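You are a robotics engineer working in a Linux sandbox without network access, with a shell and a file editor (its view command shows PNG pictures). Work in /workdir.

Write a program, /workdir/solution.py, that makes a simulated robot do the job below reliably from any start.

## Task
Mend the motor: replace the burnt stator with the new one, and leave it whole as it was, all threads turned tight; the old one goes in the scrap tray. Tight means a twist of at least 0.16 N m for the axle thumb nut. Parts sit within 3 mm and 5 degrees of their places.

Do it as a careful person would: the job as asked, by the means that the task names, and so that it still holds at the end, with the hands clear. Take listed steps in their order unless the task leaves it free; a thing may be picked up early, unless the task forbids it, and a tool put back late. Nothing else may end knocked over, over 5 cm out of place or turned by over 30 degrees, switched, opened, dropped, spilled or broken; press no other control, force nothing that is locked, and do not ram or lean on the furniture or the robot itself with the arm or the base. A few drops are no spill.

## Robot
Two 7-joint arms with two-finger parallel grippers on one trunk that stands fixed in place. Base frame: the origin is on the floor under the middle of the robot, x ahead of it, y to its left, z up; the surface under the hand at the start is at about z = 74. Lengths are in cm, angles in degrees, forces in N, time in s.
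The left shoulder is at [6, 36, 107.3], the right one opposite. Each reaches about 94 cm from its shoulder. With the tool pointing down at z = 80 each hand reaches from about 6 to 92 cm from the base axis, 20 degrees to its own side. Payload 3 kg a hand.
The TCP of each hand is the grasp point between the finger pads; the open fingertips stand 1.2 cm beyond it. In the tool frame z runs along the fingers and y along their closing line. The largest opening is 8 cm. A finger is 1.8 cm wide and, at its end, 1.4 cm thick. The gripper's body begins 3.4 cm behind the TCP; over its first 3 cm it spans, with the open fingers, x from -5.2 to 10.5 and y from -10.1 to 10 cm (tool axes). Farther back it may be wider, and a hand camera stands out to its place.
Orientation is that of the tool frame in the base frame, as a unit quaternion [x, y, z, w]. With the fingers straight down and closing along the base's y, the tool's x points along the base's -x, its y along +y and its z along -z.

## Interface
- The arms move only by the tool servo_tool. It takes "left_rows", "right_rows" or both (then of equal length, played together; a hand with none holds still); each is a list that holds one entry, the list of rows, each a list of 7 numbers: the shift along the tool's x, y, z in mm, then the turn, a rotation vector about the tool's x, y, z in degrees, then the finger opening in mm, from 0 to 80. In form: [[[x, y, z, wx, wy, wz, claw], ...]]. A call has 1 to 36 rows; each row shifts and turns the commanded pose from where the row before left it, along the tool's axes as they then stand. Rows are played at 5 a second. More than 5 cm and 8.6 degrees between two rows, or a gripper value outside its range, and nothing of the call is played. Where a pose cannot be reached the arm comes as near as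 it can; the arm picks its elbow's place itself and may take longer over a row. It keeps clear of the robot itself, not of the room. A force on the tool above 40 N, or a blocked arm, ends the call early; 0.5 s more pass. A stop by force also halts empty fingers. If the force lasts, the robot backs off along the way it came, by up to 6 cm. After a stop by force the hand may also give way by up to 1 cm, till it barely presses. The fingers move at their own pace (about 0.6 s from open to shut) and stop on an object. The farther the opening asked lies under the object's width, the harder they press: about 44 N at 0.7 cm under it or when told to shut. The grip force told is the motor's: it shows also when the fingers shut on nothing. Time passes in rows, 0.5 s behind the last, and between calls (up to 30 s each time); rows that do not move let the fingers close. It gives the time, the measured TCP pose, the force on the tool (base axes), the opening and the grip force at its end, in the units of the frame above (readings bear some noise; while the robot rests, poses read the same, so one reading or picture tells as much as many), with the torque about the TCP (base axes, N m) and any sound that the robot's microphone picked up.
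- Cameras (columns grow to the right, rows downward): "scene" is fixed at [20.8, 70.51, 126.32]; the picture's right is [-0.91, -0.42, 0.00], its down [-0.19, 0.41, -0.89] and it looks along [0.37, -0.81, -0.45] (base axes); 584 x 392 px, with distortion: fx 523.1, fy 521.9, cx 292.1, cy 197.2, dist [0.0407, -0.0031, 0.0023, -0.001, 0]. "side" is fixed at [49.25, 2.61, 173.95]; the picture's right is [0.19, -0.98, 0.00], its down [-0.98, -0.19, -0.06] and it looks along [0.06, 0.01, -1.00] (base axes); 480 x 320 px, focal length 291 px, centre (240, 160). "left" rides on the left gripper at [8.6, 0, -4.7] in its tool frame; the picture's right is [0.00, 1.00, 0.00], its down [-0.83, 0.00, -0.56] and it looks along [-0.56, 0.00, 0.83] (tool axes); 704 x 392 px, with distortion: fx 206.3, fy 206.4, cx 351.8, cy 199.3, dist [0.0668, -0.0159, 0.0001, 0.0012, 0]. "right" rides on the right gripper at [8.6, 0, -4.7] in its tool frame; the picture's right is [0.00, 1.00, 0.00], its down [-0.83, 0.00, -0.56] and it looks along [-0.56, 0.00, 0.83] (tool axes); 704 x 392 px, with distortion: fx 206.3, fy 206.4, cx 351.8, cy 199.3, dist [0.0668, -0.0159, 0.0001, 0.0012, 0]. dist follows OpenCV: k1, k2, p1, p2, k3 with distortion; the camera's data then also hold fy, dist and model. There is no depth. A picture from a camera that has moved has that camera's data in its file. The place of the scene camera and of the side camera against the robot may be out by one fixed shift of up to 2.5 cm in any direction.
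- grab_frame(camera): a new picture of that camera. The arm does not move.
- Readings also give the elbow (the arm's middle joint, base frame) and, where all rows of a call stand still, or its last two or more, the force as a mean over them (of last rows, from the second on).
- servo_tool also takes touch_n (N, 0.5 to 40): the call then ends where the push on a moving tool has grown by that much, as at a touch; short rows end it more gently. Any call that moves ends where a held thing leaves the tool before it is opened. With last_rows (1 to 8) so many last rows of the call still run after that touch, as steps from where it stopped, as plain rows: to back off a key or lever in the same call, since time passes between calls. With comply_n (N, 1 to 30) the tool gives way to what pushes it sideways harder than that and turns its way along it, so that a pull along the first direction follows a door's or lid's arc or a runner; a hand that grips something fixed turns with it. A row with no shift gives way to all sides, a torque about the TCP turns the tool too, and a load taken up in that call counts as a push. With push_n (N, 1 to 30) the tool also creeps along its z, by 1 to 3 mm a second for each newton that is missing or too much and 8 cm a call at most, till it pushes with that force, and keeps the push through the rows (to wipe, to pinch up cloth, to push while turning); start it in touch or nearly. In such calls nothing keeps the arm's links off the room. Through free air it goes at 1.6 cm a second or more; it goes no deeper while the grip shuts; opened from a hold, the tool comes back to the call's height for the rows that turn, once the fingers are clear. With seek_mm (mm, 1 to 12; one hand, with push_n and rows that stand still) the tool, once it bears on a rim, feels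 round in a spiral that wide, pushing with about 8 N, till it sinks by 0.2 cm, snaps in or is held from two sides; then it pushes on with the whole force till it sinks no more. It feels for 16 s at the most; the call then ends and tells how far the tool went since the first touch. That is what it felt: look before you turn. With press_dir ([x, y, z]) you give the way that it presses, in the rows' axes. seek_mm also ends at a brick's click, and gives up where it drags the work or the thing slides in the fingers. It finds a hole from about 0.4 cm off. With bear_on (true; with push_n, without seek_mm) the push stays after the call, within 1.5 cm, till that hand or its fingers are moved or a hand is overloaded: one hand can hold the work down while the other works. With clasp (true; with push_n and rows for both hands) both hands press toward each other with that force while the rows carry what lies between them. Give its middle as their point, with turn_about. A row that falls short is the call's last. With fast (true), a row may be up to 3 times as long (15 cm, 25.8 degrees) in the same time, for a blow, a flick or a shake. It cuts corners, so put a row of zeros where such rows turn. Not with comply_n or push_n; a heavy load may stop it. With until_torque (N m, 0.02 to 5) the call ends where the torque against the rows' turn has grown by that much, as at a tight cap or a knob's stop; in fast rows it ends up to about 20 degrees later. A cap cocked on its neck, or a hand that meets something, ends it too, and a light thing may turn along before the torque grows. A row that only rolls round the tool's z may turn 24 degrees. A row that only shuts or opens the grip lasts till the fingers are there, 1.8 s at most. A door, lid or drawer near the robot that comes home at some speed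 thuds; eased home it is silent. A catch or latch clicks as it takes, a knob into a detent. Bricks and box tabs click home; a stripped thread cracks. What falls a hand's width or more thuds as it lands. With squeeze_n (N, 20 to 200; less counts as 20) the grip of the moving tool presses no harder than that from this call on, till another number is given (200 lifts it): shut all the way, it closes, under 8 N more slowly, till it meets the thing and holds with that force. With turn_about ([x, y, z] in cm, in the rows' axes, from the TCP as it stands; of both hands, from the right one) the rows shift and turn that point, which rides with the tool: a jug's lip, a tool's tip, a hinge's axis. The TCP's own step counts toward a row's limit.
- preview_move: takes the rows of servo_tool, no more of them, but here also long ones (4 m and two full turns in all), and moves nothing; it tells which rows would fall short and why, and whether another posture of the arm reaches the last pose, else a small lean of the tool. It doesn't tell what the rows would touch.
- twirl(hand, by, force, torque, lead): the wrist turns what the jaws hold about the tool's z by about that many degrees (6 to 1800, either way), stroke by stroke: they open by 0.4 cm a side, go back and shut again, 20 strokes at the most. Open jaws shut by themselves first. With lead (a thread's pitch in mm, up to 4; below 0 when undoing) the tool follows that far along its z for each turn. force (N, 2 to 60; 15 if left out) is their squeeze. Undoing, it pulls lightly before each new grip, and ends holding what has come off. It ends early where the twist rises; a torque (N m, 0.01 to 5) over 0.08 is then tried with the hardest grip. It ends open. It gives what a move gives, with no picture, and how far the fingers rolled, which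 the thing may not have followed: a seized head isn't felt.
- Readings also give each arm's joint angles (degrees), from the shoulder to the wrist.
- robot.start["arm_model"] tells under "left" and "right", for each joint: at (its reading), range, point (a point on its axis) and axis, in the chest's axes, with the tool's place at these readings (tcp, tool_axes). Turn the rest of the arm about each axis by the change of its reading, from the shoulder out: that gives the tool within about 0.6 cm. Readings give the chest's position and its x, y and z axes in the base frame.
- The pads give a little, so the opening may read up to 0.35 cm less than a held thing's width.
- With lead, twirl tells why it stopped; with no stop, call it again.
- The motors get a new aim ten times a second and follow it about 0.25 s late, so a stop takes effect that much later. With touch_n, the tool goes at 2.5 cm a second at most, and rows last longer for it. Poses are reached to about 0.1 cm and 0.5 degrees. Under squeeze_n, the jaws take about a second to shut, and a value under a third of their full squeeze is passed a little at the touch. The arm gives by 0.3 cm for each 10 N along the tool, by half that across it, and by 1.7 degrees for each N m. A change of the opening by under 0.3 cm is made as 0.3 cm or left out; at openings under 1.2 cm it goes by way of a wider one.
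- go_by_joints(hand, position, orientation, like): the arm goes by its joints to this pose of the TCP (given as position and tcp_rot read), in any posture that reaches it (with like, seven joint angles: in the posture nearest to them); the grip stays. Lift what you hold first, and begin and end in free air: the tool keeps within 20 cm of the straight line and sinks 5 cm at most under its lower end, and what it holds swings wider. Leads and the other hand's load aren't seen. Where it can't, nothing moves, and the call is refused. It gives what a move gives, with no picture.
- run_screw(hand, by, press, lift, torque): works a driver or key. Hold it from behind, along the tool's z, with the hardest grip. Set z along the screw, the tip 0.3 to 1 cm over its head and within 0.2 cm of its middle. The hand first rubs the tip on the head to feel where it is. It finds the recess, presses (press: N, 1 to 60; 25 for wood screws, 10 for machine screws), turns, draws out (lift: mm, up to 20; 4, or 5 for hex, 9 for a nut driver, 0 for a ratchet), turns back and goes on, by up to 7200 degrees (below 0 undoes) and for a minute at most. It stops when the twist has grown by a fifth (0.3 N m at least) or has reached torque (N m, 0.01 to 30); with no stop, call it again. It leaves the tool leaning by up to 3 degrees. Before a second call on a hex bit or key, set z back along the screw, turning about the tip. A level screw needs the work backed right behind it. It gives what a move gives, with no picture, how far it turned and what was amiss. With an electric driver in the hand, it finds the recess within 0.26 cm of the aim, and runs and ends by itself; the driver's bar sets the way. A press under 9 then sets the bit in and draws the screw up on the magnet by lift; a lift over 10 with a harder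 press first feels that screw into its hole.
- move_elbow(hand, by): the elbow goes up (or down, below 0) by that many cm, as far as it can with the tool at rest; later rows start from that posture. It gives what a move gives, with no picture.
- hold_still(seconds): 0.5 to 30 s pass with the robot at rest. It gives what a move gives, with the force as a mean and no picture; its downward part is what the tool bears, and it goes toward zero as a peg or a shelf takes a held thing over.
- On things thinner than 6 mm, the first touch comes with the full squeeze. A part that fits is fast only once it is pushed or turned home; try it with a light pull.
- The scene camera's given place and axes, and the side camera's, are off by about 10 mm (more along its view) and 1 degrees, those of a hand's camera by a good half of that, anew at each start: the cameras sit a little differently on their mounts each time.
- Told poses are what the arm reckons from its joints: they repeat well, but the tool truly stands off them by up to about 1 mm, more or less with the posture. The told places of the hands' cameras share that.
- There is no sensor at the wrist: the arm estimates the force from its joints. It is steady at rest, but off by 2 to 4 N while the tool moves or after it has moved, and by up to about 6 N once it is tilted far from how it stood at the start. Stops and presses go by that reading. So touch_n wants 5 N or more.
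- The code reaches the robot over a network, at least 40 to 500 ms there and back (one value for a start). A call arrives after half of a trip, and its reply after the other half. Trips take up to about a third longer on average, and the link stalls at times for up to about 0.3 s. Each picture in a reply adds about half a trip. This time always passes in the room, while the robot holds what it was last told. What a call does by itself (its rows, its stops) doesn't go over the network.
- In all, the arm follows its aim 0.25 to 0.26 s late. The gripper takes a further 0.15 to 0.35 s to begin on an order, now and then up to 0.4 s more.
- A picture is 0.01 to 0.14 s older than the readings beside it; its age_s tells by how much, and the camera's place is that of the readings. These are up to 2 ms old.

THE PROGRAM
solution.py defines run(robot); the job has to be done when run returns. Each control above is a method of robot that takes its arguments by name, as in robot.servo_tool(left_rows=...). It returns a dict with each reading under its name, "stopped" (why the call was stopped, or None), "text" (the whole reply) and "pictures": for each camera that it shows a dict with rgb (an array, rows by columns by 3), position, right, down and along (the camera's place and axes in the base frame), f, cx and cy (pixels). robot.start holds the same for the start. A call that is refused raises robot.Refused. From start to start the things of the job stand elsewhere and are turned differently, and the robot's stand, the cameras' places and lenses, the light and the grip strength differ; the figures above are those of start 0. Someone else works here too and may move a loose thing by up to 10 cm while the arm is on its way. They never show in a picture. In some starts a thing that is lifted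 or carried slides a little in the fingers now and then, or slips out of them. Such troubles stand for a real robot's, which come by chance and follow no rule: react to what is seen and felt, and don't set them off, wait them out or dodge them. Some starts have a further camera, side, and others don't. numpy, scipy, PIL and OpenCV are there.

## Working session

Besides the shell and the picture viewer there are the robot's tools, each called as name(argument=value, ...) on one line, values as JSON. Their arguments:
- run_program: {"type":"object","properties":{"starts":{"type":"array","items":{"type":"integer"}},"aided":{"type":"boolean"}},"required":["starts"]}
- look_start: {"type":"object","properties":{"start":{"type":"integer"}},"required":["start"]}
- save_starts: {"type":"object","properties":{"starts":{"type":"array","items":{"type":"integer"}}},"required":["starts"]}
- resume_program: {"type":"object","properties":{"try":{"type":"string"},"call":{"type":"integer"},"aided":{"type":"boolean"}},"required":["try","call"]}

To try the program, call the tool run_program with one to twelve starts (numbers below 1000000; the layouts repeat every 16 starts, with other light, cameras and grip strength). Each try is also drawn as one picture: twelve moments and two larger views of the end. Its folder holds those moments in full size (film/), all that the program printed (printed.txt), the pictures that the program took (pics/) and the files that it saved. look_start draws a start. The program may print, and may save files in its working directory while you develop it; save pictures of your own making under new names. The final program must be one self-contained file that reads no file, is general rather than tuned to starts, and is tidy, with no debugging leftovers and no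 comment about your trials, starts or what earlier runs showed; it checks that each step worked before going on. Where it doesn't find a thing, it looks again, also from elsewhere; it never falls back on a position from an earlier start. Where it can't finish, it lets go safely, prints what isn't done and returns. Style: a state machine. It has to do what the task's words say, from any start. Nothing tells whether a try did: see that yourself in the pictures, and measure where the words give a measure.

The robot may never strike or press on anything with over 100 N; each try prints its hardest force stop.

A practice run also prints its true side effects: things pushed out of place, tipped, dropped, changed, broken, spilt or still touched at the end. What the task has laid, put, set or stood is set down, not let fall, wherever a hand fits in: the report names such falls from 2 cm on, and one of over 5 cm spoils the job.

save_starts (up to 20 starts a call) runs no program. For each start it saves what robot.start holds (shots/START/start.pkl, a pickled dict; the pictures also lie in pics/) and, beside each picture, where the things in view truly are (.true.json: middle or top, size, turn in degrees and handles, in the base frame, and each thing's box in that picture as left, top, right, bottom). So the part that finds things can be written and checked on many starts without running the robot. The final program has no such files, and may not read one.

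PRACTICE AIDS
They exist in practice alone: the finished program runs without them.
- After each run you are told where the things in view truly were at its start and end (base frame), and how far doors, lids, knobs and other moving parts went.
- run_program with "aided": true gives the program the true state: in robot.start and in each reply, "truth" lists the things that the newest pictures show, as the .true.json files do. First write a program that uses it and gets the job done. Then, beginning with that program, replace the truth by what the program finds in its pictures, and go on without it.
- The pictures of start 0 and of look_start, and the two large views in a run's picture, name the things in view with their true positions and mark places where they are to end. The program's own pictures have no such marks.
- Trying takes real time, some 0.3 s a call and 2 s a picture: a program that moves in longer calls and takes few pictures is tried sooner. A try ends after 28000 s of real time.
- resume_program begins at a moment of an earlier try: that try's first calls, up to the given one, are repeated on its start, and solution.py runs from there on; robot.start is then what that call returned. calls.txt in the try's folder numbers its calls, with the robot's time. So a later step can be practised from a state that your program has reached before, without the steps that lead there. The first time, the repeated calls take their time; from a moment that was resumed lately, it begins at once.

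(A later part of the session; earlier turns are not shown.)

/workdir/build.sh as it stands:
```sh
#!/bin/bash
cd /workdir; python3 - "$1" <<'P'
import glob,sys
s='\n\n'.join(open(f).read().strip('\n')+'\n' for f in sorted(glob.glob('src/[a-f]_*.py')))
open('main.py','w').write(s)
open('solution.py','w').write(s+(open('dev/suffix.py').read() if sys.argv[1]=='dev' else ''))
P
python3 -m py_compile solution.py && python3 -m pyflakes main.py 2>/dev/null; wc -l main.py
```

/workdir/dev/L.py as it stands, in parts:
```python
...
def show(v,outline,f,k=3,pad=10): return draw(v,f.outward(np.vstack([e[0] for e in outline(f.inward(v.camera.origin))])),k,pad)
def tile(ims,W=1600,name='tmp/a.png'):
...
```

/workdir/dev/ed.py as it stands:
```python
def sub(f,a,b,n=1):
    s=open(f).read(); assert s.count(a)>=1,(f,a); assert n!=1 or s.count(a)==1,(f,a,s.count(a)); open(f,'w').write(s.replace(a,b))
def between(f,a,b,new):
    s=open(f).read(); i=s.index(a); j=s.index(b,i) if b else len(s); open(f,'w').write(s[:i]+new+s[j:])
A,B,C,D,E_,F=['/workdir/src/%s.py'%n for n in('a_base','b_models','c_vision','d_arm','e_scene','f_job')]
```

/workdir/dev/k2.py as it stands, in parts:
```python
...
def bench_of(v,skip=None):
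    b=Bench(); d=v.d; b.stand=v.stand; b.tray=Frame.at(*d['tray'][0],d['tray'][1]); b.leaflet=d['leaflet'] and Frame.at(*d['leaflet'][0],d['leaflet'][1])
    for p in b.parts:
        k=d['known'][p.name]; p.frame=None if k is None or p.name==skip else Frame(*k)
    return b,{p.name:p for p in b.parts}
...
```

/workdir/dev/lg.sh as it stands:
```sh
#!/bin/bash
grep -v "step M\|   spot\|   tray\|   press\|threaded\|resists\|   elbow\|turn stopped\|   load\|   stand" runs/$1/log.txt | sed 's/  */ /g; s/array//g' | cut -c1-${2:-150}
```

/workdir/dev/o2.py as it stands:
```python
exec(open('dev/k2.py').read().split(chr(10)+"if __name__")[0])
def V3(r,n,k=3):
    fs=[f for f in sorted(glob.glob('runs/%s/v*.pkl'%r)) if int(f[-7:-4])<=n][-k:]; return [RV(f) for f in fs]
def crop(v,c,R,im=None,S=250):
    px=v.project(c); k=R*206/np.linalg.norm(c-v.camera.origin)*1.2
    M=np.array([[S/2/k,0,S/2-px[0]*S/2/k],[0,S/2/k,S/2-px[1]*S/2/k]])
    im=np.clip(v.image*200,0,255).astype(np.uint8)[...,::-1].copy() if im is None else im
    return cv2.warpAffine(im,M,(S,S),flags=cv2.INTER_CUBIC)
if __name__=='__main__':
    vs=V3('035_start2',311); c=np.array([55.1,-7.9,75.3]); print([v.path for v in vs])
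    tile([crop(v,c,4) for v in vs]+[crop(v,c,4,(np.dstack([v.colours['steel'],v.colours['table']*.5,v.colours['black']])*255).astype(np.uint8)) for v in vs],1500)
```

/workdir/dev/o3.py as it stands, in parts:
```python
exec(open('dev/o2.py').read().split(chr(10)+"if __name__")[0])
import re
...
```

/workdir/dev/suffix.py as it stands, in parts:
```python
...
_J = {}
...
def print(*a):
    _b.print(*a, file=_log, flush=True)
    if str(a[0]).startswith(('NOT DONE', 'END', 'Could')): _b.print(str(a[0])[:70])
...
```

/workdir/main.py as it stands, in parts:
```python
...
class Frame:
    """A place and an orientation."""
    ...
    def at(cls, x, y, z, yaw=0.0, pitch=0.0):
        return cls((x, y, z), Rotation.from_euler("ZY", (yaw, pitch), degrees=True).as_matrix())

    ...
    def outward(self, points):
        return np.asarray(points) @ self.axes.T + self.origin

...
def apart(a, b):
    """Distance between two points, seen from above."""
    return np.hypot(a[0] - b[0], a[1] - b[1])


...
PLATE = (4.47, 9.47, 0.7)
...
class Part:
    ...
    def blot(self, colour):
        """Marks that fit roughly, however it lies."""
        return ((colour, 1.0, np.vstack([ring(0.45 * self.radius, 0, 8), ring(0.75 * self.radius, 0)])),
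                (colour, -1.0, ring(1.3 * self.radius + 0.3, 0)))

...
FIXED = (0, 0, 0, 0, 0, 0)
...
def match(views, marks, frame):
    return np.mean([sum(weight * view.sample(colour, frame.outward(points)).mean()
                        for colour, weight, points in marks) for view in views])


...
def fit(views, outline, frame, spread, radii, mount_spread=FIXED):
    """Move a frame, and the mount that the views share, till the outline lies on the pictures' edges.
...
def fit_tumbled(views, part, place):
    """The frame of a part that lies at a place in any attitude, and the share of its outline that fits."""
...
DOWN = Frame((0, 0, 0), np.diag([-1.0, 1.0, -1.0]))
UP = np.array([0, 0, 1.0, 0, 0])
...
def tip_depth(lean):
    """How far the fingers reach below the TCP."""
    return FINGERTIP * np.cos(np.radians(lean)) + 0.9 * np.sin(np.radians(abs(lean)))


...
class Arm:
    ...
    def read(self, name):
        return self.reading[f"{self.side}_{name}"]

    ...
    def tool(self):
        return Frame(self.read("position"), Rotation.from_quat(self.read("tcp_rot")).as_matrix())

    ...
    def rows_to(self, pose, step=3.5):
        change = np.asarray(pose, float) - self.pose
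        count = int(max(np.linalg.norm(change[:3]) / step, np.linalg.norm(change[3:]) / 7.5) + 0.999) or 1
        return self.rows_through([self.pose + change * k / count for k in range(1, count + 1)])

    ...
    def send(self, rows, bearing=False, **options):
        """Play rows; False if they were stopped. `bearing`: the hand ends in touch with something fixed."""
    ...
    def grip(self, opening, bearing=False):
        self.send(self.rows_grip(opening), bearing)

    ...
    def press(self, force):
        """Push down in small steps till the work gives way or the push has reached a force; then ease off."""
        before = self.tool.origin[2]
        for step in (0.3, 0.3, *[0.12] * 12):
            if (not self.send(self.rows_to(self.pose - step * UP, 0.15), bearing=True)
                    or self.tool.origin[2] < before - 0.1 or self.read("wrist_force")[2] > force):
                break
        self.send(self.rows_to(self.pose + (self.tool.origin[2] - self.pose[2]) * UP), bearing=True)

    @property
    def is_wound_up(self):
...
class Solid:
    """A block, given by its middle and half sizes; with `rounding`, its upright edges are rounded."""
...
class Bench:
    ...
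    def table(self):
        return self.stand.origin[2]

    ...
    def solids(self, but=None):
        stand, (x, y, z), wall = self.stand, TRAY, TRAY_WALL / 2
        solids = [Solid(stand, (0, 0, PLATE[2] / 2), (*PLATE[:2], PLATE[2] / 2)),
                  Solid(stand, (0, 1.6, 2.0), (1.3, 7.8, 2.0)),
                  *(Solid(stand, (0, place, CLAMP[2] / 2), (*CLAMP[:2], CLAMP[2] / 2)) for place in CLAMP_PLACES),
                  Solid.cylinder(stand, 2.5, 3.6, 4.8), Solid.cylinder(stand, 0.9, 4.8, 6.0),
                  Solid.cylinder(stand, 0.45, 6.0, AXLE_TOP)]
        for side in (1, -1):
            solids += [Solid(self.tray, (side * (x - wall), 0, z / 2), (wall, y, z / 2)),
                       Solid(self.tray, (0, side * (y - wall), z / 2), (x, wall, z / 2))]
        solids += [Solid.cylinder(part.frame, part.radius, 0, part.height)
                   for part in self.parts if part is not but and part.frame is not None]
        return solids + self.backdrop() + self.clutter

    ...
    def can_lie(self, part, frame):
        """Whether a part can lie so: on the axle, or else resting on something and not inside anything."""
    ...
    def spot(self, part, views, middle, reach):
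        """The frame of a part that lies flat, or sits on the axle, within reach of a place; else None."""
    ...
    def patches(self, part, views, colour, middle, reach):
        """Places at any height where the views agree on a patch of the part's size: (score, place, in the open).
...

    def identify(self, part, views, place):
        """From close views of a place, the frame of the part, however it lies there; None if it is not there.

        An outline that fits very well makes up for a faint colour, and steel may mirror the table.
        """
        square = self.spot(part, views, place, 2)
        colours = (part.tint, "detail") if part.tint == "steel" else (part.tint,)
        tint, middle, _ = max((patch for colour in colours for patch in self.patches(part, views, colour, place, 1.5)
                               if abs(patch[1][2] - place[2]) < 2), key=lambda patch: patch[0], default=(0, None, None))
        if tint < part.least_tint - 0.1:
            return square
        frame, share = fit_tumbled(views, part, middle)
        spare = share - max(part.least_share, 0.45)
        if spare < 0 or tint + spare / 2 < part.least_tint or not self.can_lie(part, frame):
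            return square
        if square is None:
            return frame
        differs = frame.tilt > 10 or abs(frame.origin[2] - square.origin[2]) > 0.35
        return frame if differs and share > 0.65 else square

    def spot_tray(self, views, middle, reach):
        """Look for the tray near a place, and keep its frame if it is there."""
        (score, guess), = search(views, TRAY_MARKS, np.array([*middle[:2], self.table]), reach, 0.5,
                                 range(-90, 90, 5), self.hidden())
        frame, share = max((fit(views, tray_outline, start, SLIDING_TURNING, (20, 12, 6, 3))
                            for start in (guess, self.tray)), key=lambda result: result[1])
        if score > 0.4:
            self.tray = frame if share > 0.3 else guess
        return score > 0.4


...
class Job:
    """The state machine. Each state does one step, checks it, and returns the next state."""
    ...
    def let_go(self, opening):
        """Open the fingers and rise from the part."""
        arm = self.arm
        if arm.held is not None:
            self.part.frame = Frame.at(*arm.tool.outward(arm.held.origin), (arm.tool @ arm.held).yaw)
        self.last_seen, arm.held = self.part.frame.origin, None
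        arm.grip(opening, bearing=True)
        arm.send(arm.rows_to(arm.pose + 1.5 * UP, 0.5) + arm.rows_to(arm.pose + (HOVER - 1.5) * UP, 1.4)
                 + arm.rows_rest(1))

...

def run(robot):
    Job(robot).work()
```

run_program(starts=[162,174,175,176,177,178,179,180,181,184,185,186], aided=true)

```text
start 162: the program ran to its end; ended at 767 s after 434 calls; force stops 0; side effects: none; picture: runs/038_start162/film.png
truly, at the start (base frame, cm): new stator middle [61.5, -16.5, 74.7], turned 129.0 degrees; brass collar middle [70.5, -16.0, 81.5], turned -90.0 degrees; motor bell middle [70.5, -16.0, 79.9], turned -90.0 degrees; axle thumb nut middle [70.5, -16.0, 82.6], turned -90.0 degrees; burnt stator middle [70.5, -16.0, 79.5], turned -90.0 degrees; scrap tray top [72.0, 8.0, 74.4], turned -90.0 degrees; scrap tray middle [72.0, 8.0, 75.5], turned -90.0 degrees
truly, at the end (base frame, cm): new stator middle [70.5, -16.0, 79.5], turned -92.0 degrees; brass collar middle [70.5, -16.0, 81.5], turned -110.0 degrees; motor bell middle [70.5, -16.0, 79.9], turned -88.0 degrees; axle thumb nut middle [70.5, -16.0, 82.6], turned -105.0 degrees; burnt stator middle [70.4, 7.9, 75.1], turned -91.0 degrees; scrap tray top [72.0, 8.0, 74.4], turned -90.0 degrees
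END calls 434 t 768 cpu 60

start 174: the program ran to its end; ended at 680 s after 350 calls; force stops 0; side effects: none; picture: runs/038_start174/film.png
truly, at the start (base frame, cm): new stator middle [68.3, -17.2, 74.7], turned 171.0 degrees; brass collar middle [75.5, -11.0, 81.5], turned -90.0 degrees; motor bell middle [75.5, -11.0, 79.9], turned -90.0 degrees; axle thumb nut middle [75.5, -11.0, 82.6], turned -90.0 degrees; burnt stator middle [75.5, -11.0, 79.5], turned -90.0 degrees; scrap tray top [77.0, 13.0, 74.4], turned -90.0 degrees; scrap tray middle [77.0, 13.0, 75.5], turned -90.0 degrees
truly, at the end (base frame, cm): new stator middle [75.5, -11.0, 79.5], turned -90.0 degrees; brass collar middle [75.5, -11.0, 81.5], turned -90.0 degrees; motor bell middle [75.5, -11.0, 79.9], turned -91.0 degrees; axle thumb nut middle [75.5, -11.0, 82.6], turned -38.0 degrees; burnt stator middle [77.0, 12.9, 75.1], turned -60.0 degrees; scrap tray top [77.0, 13.0, 74.4], turned -90.0 degrees
END calls 350 t 680 cpu 32

start 175: the program ran to its end; ended at 967 s after 499 calls; force stops 0; side effects: none; picture: runs/038_start175/film.png
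truly, at the start (base frame, cm): new stator middle [70.4, -36.4, 74.7], turned 102.0 degrees; brass collar middle [75.5, -11.0, 81.5], turned -90.0 degrees; motor bell middle [75.5, -11.0, 79.9], turned -90.0 degrees; axle thumb nut middle [75.5, -11.0, 82.6], turned -90.0 degrees; burnt stator middle [75.5, -11.0, 79.5], turned -90.0 degrees; scrap tray top [77.0, 13.0, 74.4], turned -90.0 degrees; scrap tray middle [77.0, 13.0, 75.5], turned -90.0 degrees
truly, at the end (base frame, cm): new stator middle [75.5, -11.0, 79.5], turned -89.0 degrees; brass collar middle [75.5, -11.0, 81.5], turned -89.0 degrees; motor bell middle [75.5, -11.0, 79.9], turned -91.0 degrees; axle thumb nut middle [75.5, -11.0, 82.6], turned 167.0 degrees; burnt stator middle [76.9, 12.9, 75.1], turned -60.0 degrees; scrap tray top [77.0, 13.0, 74.4], turned -90.0 degrees
END calls 499 t 967 cpu 67

start 176: the program ran to its end; ended at 886 s after 400 calls; force stops 0; side effects: none; picture: runs/038_start176/film.png
truly, at the start (base frame, cm): new stator middle [47.9, -11.1, 74.7], turned 106.0 degrees; brass collar middle [65.5, -1.0, 81.5], turned -90.0 degrees; motor bell middle [65.5, -1.0, 79.9], turned -90.0 degrees; axle thumb nut middle [65.5, -1.0, 82.6], turned -90.0 degrees; burnt stator middle [65.5, -1.0, 79.5], turned -90.0 degrees; scrap tray top [67.0, 23.0, 74.4], turned -90.0 degrees; scrap tray middle [67.0, 23.0, 75.5], turned -90.0 degrees
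truly, at the end (base frame, cm): new stator middle [65.5, -1.0, 79.5], turned -91.0 degrees; brass collar middle [65.5, -1.0, 81.5], turned 70.0 degrees; motor bell middle [65.5, -1.0, 79.9], turned 145.0 degrees; axle thumb nut middle [65.5, -1.0, 82.6], turned -57.0 degrees; burnt stator middle [67.2, 23.8, 75.1], turned 161.0 degrees; scrap tray top [67.1, 23.9, 74.4], turned -90.0 degrees
END calls 400 t 886 cpu 55

start 177: the program ran to its end; ended at 770 s after 405 calls; force stops 1, the hardest at 40 N; side effects: none; picture: runs/038_start177/film.png
truly, at the start (base frame, cm): new stator middle [56.7, -10.9, 74.7], turned -9.0 degrees; brass collar middle [70.5, -6.0, 81.5], turned -90.0 degrees; motor bell middle [70.5, -6.0, 79.9], turned -90.0 degrees; axle thumb nut middle [70.5, -6.0, 82.6], turned -90.0 degrees; burnt stator middle [70.5, -6.0, 79.5], turned -90.0 degrees; scrap tray top [72.0, 18.0, 74.4], turned -90.0 degrees; scrap tray middle [72.0, 18.0, 75.5], turned -90.0 degrees
truly, at the end (base frame, cm): new stator middle [70.5, -6.0, 79.5], turned -91.0 degrees; brass collar middle [70.5, -6.0, 81.5], turned -58.0 degrees; motor bell middle [70.5, -6.0, 79.9], turned -90.0 degrees; axle thumb nut middle [70.5, -6.0, 82.6], turned -79.0 degrees; burnt stator middle [72.0, 17.9, 75.1], turned 138.0 degrees; scrap tray top [72.0, 18.0, 74.4], turned -90.0 degrees
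END calls 405 t 770 cpu 48

start 178: the program ran to its end; ended at 610 s after 307 calls; force stops 0; side effects: none; picture: runs/038_start178/film.png
truly, at the start (base frame, cm): new stator middle [61.5, -16.5, 74.7], turned 129.0 degrees; brass collar middle [70.5, -16.0, 81.5], turned -90.0 degrees; motor bell middle [70.5, -16.0, 79.9], turned -90.0 degrees; axle thumb nut middle [70.5, -16.0, 82.6], turned -90.0 degrees; burnt stator middle [70.5, -16.0, 79.5], turned -90.0 degrees; scrap tray top [72.0, 8.0, 74.4], turned -90.0 degrees; scrap tray middle [72.0, 8.0, 75.5], turned -90.0 degrees
truly, at the end (base frame, cm): new stator middle [70.5, -16.0, 79.5], turned -90.0 degrees; brass collar middle [70.5, -16.0, 81.5], turned -90.0 degrees; motor bell middle [70.5, -16.0, 79.9], turned -89.0 degrees; axle thumb nut middle [70.5, -16.0, 82.6], turned -122.0 degrees; burnt stator middle [70.5, 8.0, 75.1], turned -91.0 degrees; scrap tray top [72.0, 8.0, 74.4], turned -90.0 degrees
END calls 307 t 610 cpu 22

start 179: the program ran to its end; ended at 643 s after 318 calls; force stops 0; side effects: none; picture: runs/038_start179/film.png
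truly, at the start (base frame, cm): new stator middle [70.8, -28.1, 74.7], turned 105.0 degrees; brass collar middle [65.5, -11.0, 81.5], turned -90.0 degrees; motor bell middle [65.5, -11.0, 79.9], turned -90.0 degrees; axle thumb nut middle [65.5, -11.0, 82.6], turned -90.0 degrees; burnt stator middle [65.5, -11.0, 79.5], turned -90.0 degrees; scrap tray top [67.0, 13.0, 74.4], turned -90.0 degrees; scrap tray middle [67.0, 13.0, 75.5], turned -90.0 degrees
truly, at the end (base frame, cm): new stator middle [65.5, -11.0, 79.5], turned -91.0 degrees; brass collar middle [65.5, -11.0, 81.5], turned -90.0 degrees; motor bell middle [65.5, -11.0, 79.9], turned -88.0 degrees; axle thumb nut middle [65.5, -11.0, 82.6], turned -58.0 degrees; burnt stator middle [67.0, 12.9, 75.1], turned -61.0 degrees; scrap tray top [67.0, 13.0, 74.4], turned -90.0 degrees
END calls 318 t 643 cpu 27

start 180: the program ran to its end; ended at 607 s after 337 calls; force stops 0; side effects: none; picture: runs/038_start180/film.png
truly, at the start (base frame, cm): new stator middle [62.0, 1.8, 74.7], turned 91.0 degrees; brass collar middle [65.5, -11.0, 81.5], turned -90.0 degrees; motor bell middle [65.5, -11.0, 79.9], turned -90.0 degrees; axle thumb nut middle [65.5, -11.0, 82.6], turned -90.0 degrees; burnt stator middle [65.5, -11.0, 79.5], turned -90.0 degrees; scrap tray top [67.0, 13.0, 74.4], turned -90.0 degrees; scrap tray middle [67.0, 13.0, 75.5], turned -90.0 degrees; leaflet middle [84.2, -21.7, 87.3], turned -88.0 degrees
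truly, at the end (base frame, cm): new stator middle [65.5, -11.0, 79.5], turned -91.0 degrees; brass collar middle [65.5, -11.0, 81.5], turned 178.0 degrees; motor bell middle [65.5, -11.0, 79.9], turned -99.0 degrees; axle thumb nut middle [65.5, -11.0, 82.6], turned 10.0 degrees; burnt stator middle [67.0, 13.0, 75.1], turned -120.0 degrees; scrap tray top [67.0, 13.0, 74.4], turned -90.0 degrees
END calls 337 t 607 cpu 26

start 181: the program ran to its end; ended at 1113 s after 575 calls; force stops 0; side effects: none; picture: runs/038_start181/film.png
truly, at the start (base frame, cm): new stator middle [55.6, -14.8, 74.7], turned 10.0 degrees; brass collar middle [70.5, -1.0, 81.5], turned -90.0 degrees; motor bell middle [70.5, -1.0, 79.9], turned -90.0 degrees; axle thumb nut middle [70.5, -1.0, 82.6], turned -90.0 degrees; burnt stator middle [70.5, -1.0, 79.5], turned -90.0 degrees; scrap tray top [72.0, 23.0, 74.4], turned -90.0 degrees; scrap tray middle [72.0, 23.0, 75.5], turned -90.0 degrees
truly, at the end (base frame, cm): new stator middle [70.5, -1.0, 79.5], turned -91.0 degrees; brass collar middle [70.5, -1.0, 81.5], turned -90.0 degrees; motor bell middle [70.5, -1.0, 79.9], turned -91.0 degrees; axle thumb nut middle [70.5, -1.0, 82.6], turned -7.0 degrees; burnt stator middle [72.1, 23.0, 75.1], turned -121.0 degrees; scrap tray top [72.0, 23.0, 74.4], turned -90.0 degrees
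END calls 575 t 1113 cpu 119

start 184: the program ran to its end; ended at 824 s after 462 calls; force stops 0; side effects: none; picture: runs/038_start184/film.png
truly, at the start (base frame, cm): new stator middle [83.8, -2.7, 74.7], turned -94.0 degrees; brass collar middle [75.5, -1.0, 81.5], turned -90.0 degrees; motor bell middle [75.5, -1.0, 79.9], turned -90.0 degrees; axle thumb nut middle [75.5, -1.0, 82.6], turned -90.0 degrees; burnt stator middle [75.5, -1.0, 79.5], turned -90.0 degrees; scrap tray top [77.0, 23.0, 74.4], turned -90.0 degrees; scrap tray middle [77.0, 23.0, 75.5], turned -90.0 degrees
truly, at the end (base frame, cm): new stator middle [75.5, -1.0, 79.5], turned -91.0 degrees; brass collar middle [75.5, -1.1, 81.5], turned -90.0 degrees; motor bell middle [75.5, -1.0, 79.9], turned -89.0 degrees; axle thumb nut middle [75.5, -1.0, 82.6], turned 152.0 degrees; burnt stator middle [77.1, 23.0, 75.1], turned -60.0 degrees; scrap tray top [77.0, 23.0, 74.4], turned -90.0 degrees
END calls 462 t 824 cpu 51

start 185: the program ran to its end; ended at 948 s after 419 calls; force stops 0; side effects: none; picture: runs/038_start185/film.png
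truly, at the start (base frame, cm): new stator middle [58.4, -15.4, 74.7], turned 78.0 degrees; brass collar middle [50.5, -11.0, 81.5], turned -90.0 degrees; motor bell middle [50.5, -11.0, 79.9], turned -90.0 degrees; axle thumb nut middle [50.5, -11.0, 82.6], turned -90.0 degrees; burnt stator middle [50.5, -11.0, 79.5], turned -90.0 degrees; scrap tray top [52.0, 13.0, 74.4], turned -90.0 degrees; scrap tray middle [52.0, 13.0, 75.5], turned -90.0 degrees; leaflet middle [79.7, -9.9, 87.3], turned -103.0 degrees
truly, at the end (base frame, cm): new stator middle [50.5, -11.0, 79.5], turned -90.0 degrees; brass collar middle [50.5, -11.0, 81.5], turned -90.0 degrees; motor bell middle [50.5, -11.0, 79.9], turned -89.0 degrees; axle thumb nut middle [50.5, -11.0, 82.6], turned 102.0 degrees; burnt stator middle [52.1, 12.8, 75.1], turned -61.0 degrees; scrap tray top [52.0, 13.0, 74.4], turned -90.0 degrees; scrap tray middle [52.0, 13.0, 75.5], turned -90.0 degrees
END calls 419 t 948 cpu 50

start 186: the program ran to its end; ended at 670 s after 384 calls; force stops 0; side effects: none; picture: runs/038_start186/film.png
truly, at the start (base frame, cm): new stator middle [66.3, -18.0, 74.7], turned 164.0 degrees; brass collar middle [75.5, 4.0, 81.5], turned -90.0 degrees; motor bell middle [75.5, 4.0, 79.9], turned -90.0 degrees; axle thumb nut middle [75.5, 4.0, 82.6], turned -90.0 degrees; burnt stator middle [75.5, 4.0, 79.5], turned -90.0 degrees; scrap tray top [65.4, 4.5, 74.4], turned 89.0 degrees; scrap tray middle [65.4, 4.5, 75.5], turned 89.0 degrees
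truly, at the end (base frame, cm): new stator middle [75.5, 4.0, 79.5], turned -90.0 degrees; brass collar middle [75.5, 4.0, 81.5], turned -168.0 degrees; motor bell middle [75.5, 4.0, 79.9], turned -93.0 degrees; axle thumb nut middle [75.5, 4.0, 82.6], turned 25.0 degrees; burnt stator middle [65.5, 4.6, 75.1], turned -61.0 degrees; scrap tray top [65.4, 4.5, 74.4], turned 89.0 degrees
END calls 384 t 670 cpu 33
```

```bash
cd /workdir; for r in runs/038_*; do echo "$r $(grep -c TOSS $r/log.txt) tosses; identifies $(grep -c 'identify' $r/log.txt) none $(grep -c 'identify.*None T' $r/log.txt)"; grep -h "Setback\|NOT\|not to be found" $r/log.txt | grep -v tossed | cut -c1-110; done; grep -n -B14 -A12 "40 N\|force on the tool\|overload" runs/038_start177/log.txt | cut -c1-200 | head -60; dev/lg.sh 038_start181 140 | sed -n 20,90p
```

```text
runs/038_start162 3 tosses; identifies 10 none 3
Setback in 'park' (thumb nut): it slipped from the fingers
Setback in 'park' (collar): it slipped from the fingers
runs/038_start174 2 tosses; identifies 3 none 0
runs/038_start175 4 tosses; identifies 9 none 1
Setback in 'pick' (burnt stator): it slipped from the fingers
Setback in 'park' (burnt stator): it slipped from the fingers
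Setback in 'pick' (thumb nut): it slipped from the fingers
runs/038_start176 4 tosses; identifies 7 none 0
Setback in 'recover' (bell): the arm fell short of its pose
runs/038_start177 4 tosses; identifies 6 none 0
Setback in 'pick' (burnt stator): it slipped from the fingers
Setback in 'park' (burnt stator): something lies under it
runs/038_start178 1 tosses; identifies 2 none 0
runs/038_start179 2 tosses; identifies 4 none 0
runs/038_start180 2 tosses; identifies 6 none 2
Setback in 'park' (thumb nut): it slipped from the fingers
runs/038_start181 4 tosses; identifies 22 none 11
Setback in 'fit_on' (thumb nut): it slipped from the fingers
Setback in 'pick' (thumb nut): no hand has room to take it
Setback in 'pick' (thumb nut): it is not between the fingers
Setback in 'pick' (thumb nut): it is not between the fingers
runs/038_start184 4 tosses; identifies 8 none 0
runs/038_start185 4 tosses; identifies 7 none 0
runs/038_start186 2 tosses; identifies 3 none 0
1-[0 t0] survey 
2-[4 t3] measure 
3-   tray v022 True [71.92 18.   74.04] y0.3 t0 T [([72.0, 18.0], -90.0)]
4-   stand [70.44 -5.94 74.04] y-0.0 t0 tray [71.92 18.   74.04] y0.3 t0 leaflet [85.4   2.1  74.04] y-7.0 t0 right [ 0.08  0.17 -0.84 -0.39  0.17 -0.45] range [-82, 123]
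5-[22 t40] find new stator
6-   spot v032 new stator [ 56.6  -10.86  74.04] y-98.8 t0 T ([56.7, -10.9], 74.0, -9.0, 0)
7-   identify v032 new stator at [ 56.34 -11.34  75.34] -> [ 56.6  -10.86  74.04] y-98.8 t0 T ([56.7, -10.9], 74.0, -9.0, 0)
8-[32 t55] unscrew thumb nut
9-   threaded False h 8.65
10-[87 t165] park thumb nut
11-   parking [56.49  0.07 75.73  0.    0.38] 4.52
12:      [92] stopped in row 1 (right hand): the force on the tool passed its limit at 40 N (the readings are from after the 
13-   spot v094 thumb nut [56.61  0.18 74.04] y-112.7 t0 T ([56.7, 0.1], 74.0, 158.0, 0)
14-[94 t178] pick collar
15-   grasp [70.44 -5.94 82.44 22.5   0.  ] 3.62 right
16-[103 t192] park collar
17-   parking [48.47 -3.93 75.46  0.   -0.07] 3.62
18-TOSS collar row 1 of 12
19-      [105]  ['heard: thud']
20-Setback in 'park' (collar): tossed
21-[105 t195] recover collar
22-[106 t197] find collar
23-   spot v116 collar [58.43 -5.13 74.04] y-0.0 t0 T ([58.5, -5.2], 74.0, -59.0, 0)
24-   identify v116 collar at [58.46 -5.18 74.54] -> [58.43 -5.13 74.04] y-0.0 t0 T ([58.5, -5.2], 74.0, -59.0, 0)
[118 t231] park bell
 parking [ 70.45 -20.89 75.74 0. -0.08] 7.6
[125 t244] pick burnt stator
 grasp [70.47 -0.88 80.26 0.08 0. ] 6.6 left
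[145 t289] scrap burnt stator
[155 t307] pick new stator
 grasp [ 55.6 -14.7 75.46 41.53 0. ] 6.6 right
[166 t332] fit_on new stator
[178 t350] pick bell
 grasp [ 70.42 -20.84 75.76 -0.87 0. ] 7.6 right
[188 t367] fit_on bell
 [204] ['heard: snap']
[208 t393] pick collar
 grasp [54.42 9.1 75.46 -0.28 0. ] 3.62 right
[218 t409] fit_on collar
[231 t431] pick thumb nut
 grasp [ 57.43 -0.81 75.46 -22.42 0. ] 4.52 right
TOSS thumb nut row 3 of 8
Setback in 'pick' (thumb nut): tossed
[241 t448] recover thumb nut
[242 t450] find thumb nut
 identify v251 thumb nut at [57.47 -0.84 74.96] -> [57.46 -0.87 74.06] y0.1 t0 T ([57.5, -1.0], 74.0, 167.0, 0)
[251 t463] pick thumb nut
 grasp [ 57.46 -0.87 75.46 -22.42 0. ] 4.52 right
[259 t481] fit_on thumb nut
TOSS thumb nut row 8 of 22
 [260] stopped in row 6 (right hand): the held thing left the tool; the commanded pose is now the measured one 
Setback in 'fit_on' (thumb nut): it slipped from the fingers
[260 t483] recover thumb nut
[261 t485] find thumb nut
 identify v271 thumb nut at [57.02 1.53 74.56] -> [57.2 1.62 75.29] y-124.9 t179 T ([57.2, 1.5], 74.0, -106.0, 180)
[271 t501] pick thumb nut
 grasp [ 57.2 1.64 75.64 -27.42 -30. ] 4.53567546353196 right
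[277 t519] park thumb nut
 parking [53.43 1.11 75.77 0. 48. ] 4.52
[284 t536] find thumb nut
 identify v294 thumb nut at [52.47 1.08 74.96] -> None T ([52.8, 1.0], 73.5, -91.0, 90)
 identify v300 thumb nut at [68.67 -4.92 78.56] -> None T ([52.8, 1.0], 73.5, -91.0, 90)
 identify v306 thumb nut at [68.37 -0.42 76.56] -> [67.43 -1.08 75.07] y-130.7 t86 T ([52.8, 1.0], 73.5, -91.0, 90)
[306 t577] pick thumb nut
Setback in 'pick' (thumb nut): no hand has room to take it
[306 t577] recover thumb nut
[307 t589] find thumb nut
 identify v317 thumb nut at [69.23 5.22 79.76] -> None T ([52.8, 1.0], 73.5, -91.0, 90)
 identify v323 thumb nut at [70.13 -5.28 78.56] -> None T ([52.8, 1.0], 73.5, -91.0, 90)
 identify v329 thumb nut at [67.13 -1.38 75.76] -> [67.42 -1.17 75.15] y56.7 t92 T ([52.8, 1.0], 73.5, -91.0, 90)
[329 t627] pick thumb nut
 grasp [ 66.77 -1.15 76.77 4.17 -30. ] 4.63694260362438 right
Setback in 'pick' (thumb nut): it is not between the fingers
[337 t646] recover thumb nut
[338 t650] find thumb nut
 identify v348 thumb nut at [69.52 5.43 79.36] -> None T ([52.8, 1.0], 73.5, -91.0, 90)
 identify v354 thumb nut at [67.12 -1.17 75.76] -> [67.41 -1.15 75.2 ] y-83.0 t93 T ([52.8, 1.0], 73.5, -91.0, 90)
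[354 t679] pick thumb nut
 grasp [ 66.76 -1.13 76.8 -0.46 -24. ] 4.545854827601823 right
Setback in 'pick' (thumb nut): it is not between the fingers
[359 t695] recover thumb nut
[360 t699] find thumb nut
 identify v371 thumb nut at [70.11 -5.35 78.56] -> None T ([52.8, 1.0], 73.5, -91.0, 90)
 identify v377 thumb nut at [67.11 -1.45 75.76] -> None T ([52.8, 1.0], 73.5, -91.0, 90)
 identify v383 thumb nut at [67.11 -3.85 75.76] -> None T ([52.8, 1.0], 73.5, -91.0, 90)
 identify v393 thumb nut at [ 60.87 -11.08 74.56] -> None T ([52.8, 1.0], 73.5, -91.0, 90)
 identify v398 thumb nut at [68.37 -4.18 80.96] -> None T ([52.8, 1.0], 73.5, -91.0, 90)
 identify v404 thumb nut at [69.87 5.72 78.96] -> None T ([52.8, 1.0], 73.5, -91.0, 90)
 identify v414 thumb nut at [52.27 1.22 75.76] -> [53.49 1.05 75.32] y-58.5 t92 T ([52.8, 1.0], 73.5, -91.0, 90)
[414 t796] pick thumb nut
 grasp [ 52.84 1.06 75.85 -5.97 -30. ] 4.61727749443517 right
[421 t813] park thumb nut
 parking [53.04 1.17 75.58 0. 48. ] 4.52
TOSS thumb nut row 7 of 13
Setback in 'park' (thumb nut): tossed
```

```bash
cd /workdir; sed -n 86,96p runs/038_start177/calls.txt | cut -c1-420; cat > dev/p2.py <<'P'
exec(open('dev/o2.py').read().split(chr(10)+"if __name__")[0])
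ims=[]
for n,pl in ((294,(52.47,1.08,74.96)),(306,(68.37,-.42,76.56)),(329,(67.13,-1.38,75.76)),(414,(52.27,1.22,75.76))):
    pl=np.array(pl); vs=[v for v in V3('038_start181',n,3) if apart(v.tool.origin,pl)<1 and v.tool.origin[2]<88]; b,P=bench_of(vs[0],'thumb nut'); part=P['thumb nut']
    print([(v.path[-7:-4],v.tool.origin,round((v.tool@DOWN).yaw)) for v in vs])
    S=sorted([(round(float(x[0]),2),col,x[1]) for col in('steel','detail') for x in b.patches(part,vs,col,pl,1.5) if abs(x[1][2]-pl[2])<2],key=lambda x:-x[0]); print(n,S[:3])
    for k,(s,_,q) in enumerate(S[:3]):
        f,sh=fit_tumbled(vs,part,q); print('  ',f.outward((0,0,.65)),f.tilt,sh,b.can_lie(part,f),[round(fit([v],part.outline,f,FIXED,(1.5,))[1],2) for v in vs],'blot',match(vs,part.blot('steel'),Frame.at(*f.outward((0,0,.65)))))
        if k==0: ims+=[show(v,part.outline,f,4,15) for v in vs]
tile(ims,1500)
P
OMP_NUM_THREADS=1 python3 dev/p2.py
```

```text
86 163.6 s servo_tool
87 164.9 s servo_tool
88 166.1 s servo_tool
89 170.1 s servo_tool
90 172.3 s servo_tool
91 175.5 s servo_tool
92 176.6 s servo_tool
93 178.3 s servo_tool
94 178.4 s grab_frame
95 179.9 s servo_tool
96 181.7 s servo_tool
[('292', array([52.46,  1.04, 82.  ]), 0), ('294', array([52.47,  1.  , 81.95]), 90)]
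294 [(0.74, 'detail', array([52.47,  0.78, 74.56])), (0.72, 'detail', array([52.47,  0.48, 75.36])), (0.71, 'detail', array([52.47,  1.08, 75.76]))]
   [52.77  1.03 73.95] 79.71795563183872 0.5892857142857143 False [np.float64(0.61), np.float64(0.63)] blot -0.035249576
   [52.79  1.11 75.33] 91.58398120572517 0.7794117647058824 True [np.float64(0.71), np.float64(0.9)] blot 0.4545595
   [52.79  1.1  75.33] 91.70003672476159 0.8014705882352942 True [np.float64(0.73), np.float64(0.88)] blot 0.4526271
[('303', array([68.36, -0.45, 84.24]), 0), ('306', array([68.33, -0.4 , 85.64]), 90)]
306 [(0.59, 'steel', array([67.17, -1.32, 75.36])), (0.53, 'steel', array([67.17, -1.32, 75.76])), (0.46, 'steel', array([66.87, -1.32, 76.16]))]
   [66.78 -1.06 75.12] 86.33708407135862 0.6838235294117647 True [np.float64(0.57), np.float64(0.88)] blot 0.43229485
   [66.77 -1.1  75.17] 85.65294602180973 0.6764705882352942 True [np.float64(0.52), np.float64(0.87)] blot 0.42443773
   [66.78 -1.07 75.13] 86.29310600534178 0.6470588235294118 True [np.float64(0.55), np.float64(0.88)] blot 0.43082893
[('326', array([67.17, -1.46, 84.16]), 0), ('329', array([67.13, -1.34, 86.21]), 90)]
329 [(0.51, 'steel', array([67.13, -1.38, 75.36])), (0.46, 'steel', array([67.13, -2.88, 75.36])), (0.44, 'steel', array([67.13, -1.08, 75.76]))]
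   [66.76 -1.18 75.16] 91.60586497459087 0.6397058823529411 True [np.float64(0.55), np.float64(0.83)] blot 0.34782875
   [66.75 -2.2  75.16] 90.84697661208324 0.6102941176470589 True [np.float64(0.56), np.float64(0.75)] blot 0.35288492
   [66.76 -1.17 75.15] 91.62157566694538 0.6470588235294118 True [np.float64(0.54), np.float64(0.85)] blot 0.34575915
[('412', array([52.31,  1.18, 82.76]), 90), ('414', array([52.21,  1.27, 82.76]), 0)]
414 [(0.74, 'detail', array([52.27,  0.92, 75.76])), (0.73, 'detail', array([52.27,  0.92, 74.56])), (0.73, 'detail', array([52.57,  1.22, 75.36]))]
   [52.81  1.06 75.29] 88.62366898793076 0.8014705882352942 True [np.float64(0.88), np.float64(0.77)] blot 0.33572936
   [52.83  1.06 75.29] 90.84821128331905 0.7794117647058824 True [np.float64(0.92), np.float64(0.7)] blot 0.35166115
   [52.81  1.06 75.29] 88.63189916071754 0.8088235294117647 True [np.float64(0.87), np.float64(0.76)] blot 0.33707118
```

View /workdir/tmp/a.png

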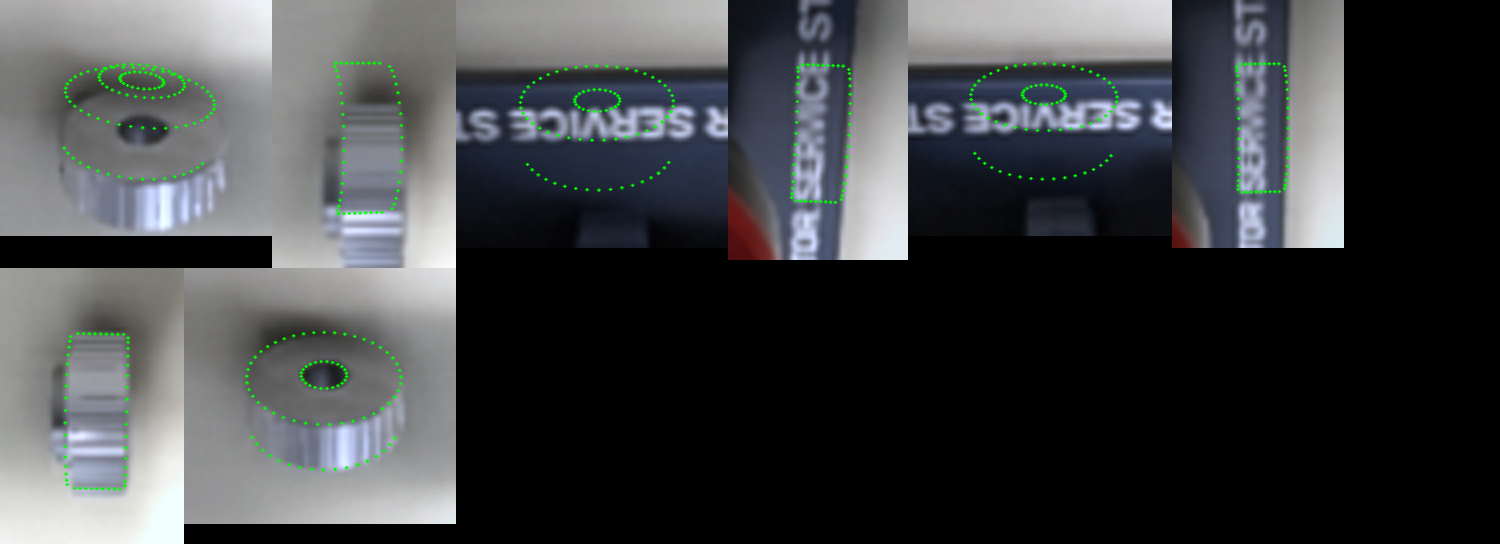

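```bash
cd /workdir; python3 - <<'P'
exec(open('dev/ed.py').read())
between(E_, '    def identify(', '    def spot_tray(', '''    def identify(self, part, views, place):
        """From close views of a place, the frame of the part, however it lies there; None if it is not there.

        An outline that fits very well makes up for a faint colour, and steel may mirror the table.
        """
        frame, best = self.spot(part, views, place, 2), 0.0
        square, colours = frame, (part.tint, "detail") if part.tint == "steel" else (part.tint,)
        patches = [(tint, middle) for colour in colours
                   for tint, middle, _ in self.patches(part, views, colour, place, 1.5)
                   if tint > part.least_tint - 0.1 and abs(middle[2] - place[2]) < 2]
        for tint, middle in sorted(patches, key=lambda patch: -patch[0])[:3]:
            tumbled, share = fit_tumbled(views, part, middle)
            spare = share - max(part.least_share, 0.45)
            if share > best and spare > 0 and tint + spare / 2 > part.least_tint and self.can_lie(part, tumbled):
                frame, best = tumbled, share
            if best > 0.75:
                break
        if square is None:
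            return frame
        differs = frame.tilt > 10 or abs(frame.origin[2] - square.origin[2]) > 0.35
        return frame if differs and best > 0.65 else square

''')
sub(E_,'''        frame, best = self.spot(part, views, place, 2), 0.0
        square, colours = frame, (part.tint, "detail") if part.tint == "steel" else (part.tint,)
''','''        square = frame = self.spot(part, views, place, 2)
        colours, best = (part.tint, "detail") if part.tint == "steel" else (part.tint,), 0.0
''')
sub(E_,"Solid(stand, (0, 0, PLATE[2] / 2), (*PLATE[:2], PLATE[2] / 2))","Solid(stand, (0, 0, PLATE[2] - 2), (*PLATE[:2], 2))")
s=open('dev/suffix.py').read()
s=s.replace("def run(robot):","""_lg = Job.let_go
def let_go(self, opening):
    a = self.arm; print('   release F', a.read('wrist_force'), 'aim-tool %.2f tips %.2f' % (a.aim.origin[2] - a.tool.origin[2], a.tool.origin[2] - tip_depth(a.pose[4]) - self.bench.table), _J['state'], self.part.name, 'stopped' if a.reading['stopped'] else '')
    return _lg(self, opening)
Job.let_go = let_go
def run(robot):""")
open('dev/suffix.py','w').write(s)
P
./build.sh dev; awk 'length>120' main.py; cp solution.py tmp/sol_dev.py; cat > solution.py <<'P'
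import numpy as np
def run(robot):
    def show(t, r): print(t, r['right_position'], r['right_wrist_force'], r['right_finger_gap'], (r.get('stopped') or '')[:150])
    show('at', robot.start)
    r = robot.hold_still(seconds=0.5); show('still', r)
    r = robot.servo_tool(right_rows=[[[0,0,0,0,0,0,45.2]]]); show('open', r); print(r['text'])
P
```

```text
1683 main.py
```

resume_program(try="038_start177", call=91, aided=true)

```text
start 177: the program ran to its end; ended at 178 s after 2 calls; force stops 1, the hardest at 40 N; side effects: none; picture: runs/039_start177/film.png
truly, at the start (base frame, cm): new stator middle [56.7, -10.9, 74.7], turned -9.0 degrees; brass collar middle [70.5, -6.0, 81.5], turned -90.0 degrees; motor bell middle [70.5, -6.0, 79.9], turned -90.0 degrees; axle thumb nut middle [70.5, -6.0, 82.6], turned -90.0 degrees; burnt stator middle [70.5, -6.0, 79.5], turned -90.0 degrees; scrap tray top [72.0, 18.0, 74.4], turned -90.0 degrees; scrap tray middle [72.0, 18.0, 75.5], turned -90.0 degrees
truly, at the end (base frame, cm): new stator middle [56.7, -10.9, 74.7], turned -9.0 degrees; brass collar middle [70.5, -6.0, 81.5], turned -90.0 degrees; motor bell middle [70.5, -6.0, 79.9], turned -90.0 degrees; axle thumb nut middle [56.7, 0.1, 74.6], turned 158.0 degrees; burnt stator middle [70.5, -6.0, 79.5], turned -90.0 degrees; scrap tray top [72.0, 18.0, 74.4], turned -90.0 degrees; scrap tray middle [72.0, 18.0, 75.5], turned -90.0 degrees; leaflet middle [94.4, 0.3, 87.3], turned -99.0 degrees
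at [56.55, 0.14, 75.38] [0.2, -2.0, 4.5] 2.51 
still [56.55, 0.14, 75.38] [0.0, -2.1, 4.5] 2.51 
open [56.45, 0.14, 75.26] [-2.9, -3.7, 4.0] 4.52 stopped in row 1 (right hand): the force on the tool passed its limit at 40 N (the readings are from after the stop); the commanded pose is now the me
time: 177.7
left_position: [36.99, 35.97, 107.8]
left_tcp_rot: [0.002, 1.0, 0.0, 0.001]
left_wrist_force: [0.8, -2.6, 0.4]
left_mean force: [0.76, -2.41, 0.12]
left_moment: [0.22, 0.16, -0.01]
left_finger_gap: 8.02
left_grasp_force: 0.1
left_joint angles: [2.5, -45.0, -2.2, 157.4, -1.7, 67.5, 1.4]
left_elbow: [-10.5, 37.0, 135.49]
right_position: [56.45, 0.14, 75.26]
right_tcp_rot: [-0.001, 1.0, 0.001, -0.003]
right_wrist_force: [-2.9, -3.7, 4.0]
right_mean force: [-0.44, -2.18, 6.09]
right_moment: [0.23, -0.39, -0.06]
right_finger_gap: 4.52
right_grasp_force: 0.1
right_joint angles: [32.8, 41.9, 2.7, 108.6, -3.1, 29.9, 37.4]
right_elbow: [28.7, -20.9, 125.3]
right joints allow a turn about the tool's z of: [120.0, -280.0]
chest position: [-0.01, 0.0, 107.29]
chest axes: [[1.0, 0.0, 0.0001], [0.0, 1.0, 0.0], [-0.0001, 0.0, 1.0]]
stops so far: 1, the hardest at 40 N
stopped in row 1 (right hand): the force on the tool passed its limit at 40 N (the readings are from after the stop); the commanded pose is now the measured one
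```

```bash
cd /workdir; python3 - <<'P'
exec(open('dev/ed.py').read())
sub(D,'''till the work gives way or the push has reached a force; then ease off."""''','''till the work gives way or the push has reached a force."""''')
sub(D,'''                break
        self.send(self.rows_to(self.pose + (self.tool.origin[2] - self.pose[2]) * UP), bearing=True)
''','''                break

    def ease_off(self):
        """Stop pushing down, so that the hand does not drop when its fingers open."""
        self.send(self.rows_to(self.pose + max(0.0, self.tool.origin[2] - self.pose[2]) * UP), bearing=True)
''')
sub(F,'''        self.last_seen, arm.held = self.part.frame.origin, None
        arm.grip(opening, bearing=True)
''','''        self.last_seen, arm.held = self.part.frame.origin, None
        arm.ease_off()
        arm.grip(opening, bearing=True)
''')
P
./build.sh dev; awk 'length>120' main.py; sed -n '/def press/,/def is_wound/p' src/d_arm.py
```

```text
1687 main.py
    def press(self, force):
        """Push down in small steps till the work gives way or the push has reached a force."""
        before = self.tool.origin[2]
        for step in (0.3, 0.3, *[0.12] * 12):
            if (not self.send(self.rows_to(self.pose - step * UP, 0.15), bearing=True)
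                    or self.tool.origin[2] < before - 0.1 or self.read("wrist_force")[2] > force):
                break

    def ease_off(self):
        """Stop pushing down, so that the hand does not drop when its fingers open."""
        self.send(self.rows_to(self.pose + max(0.0, self.tool.origin[2] - self.pose[2]) * UP), bearing=True)

    @property
    def is_wound_up(self):
```

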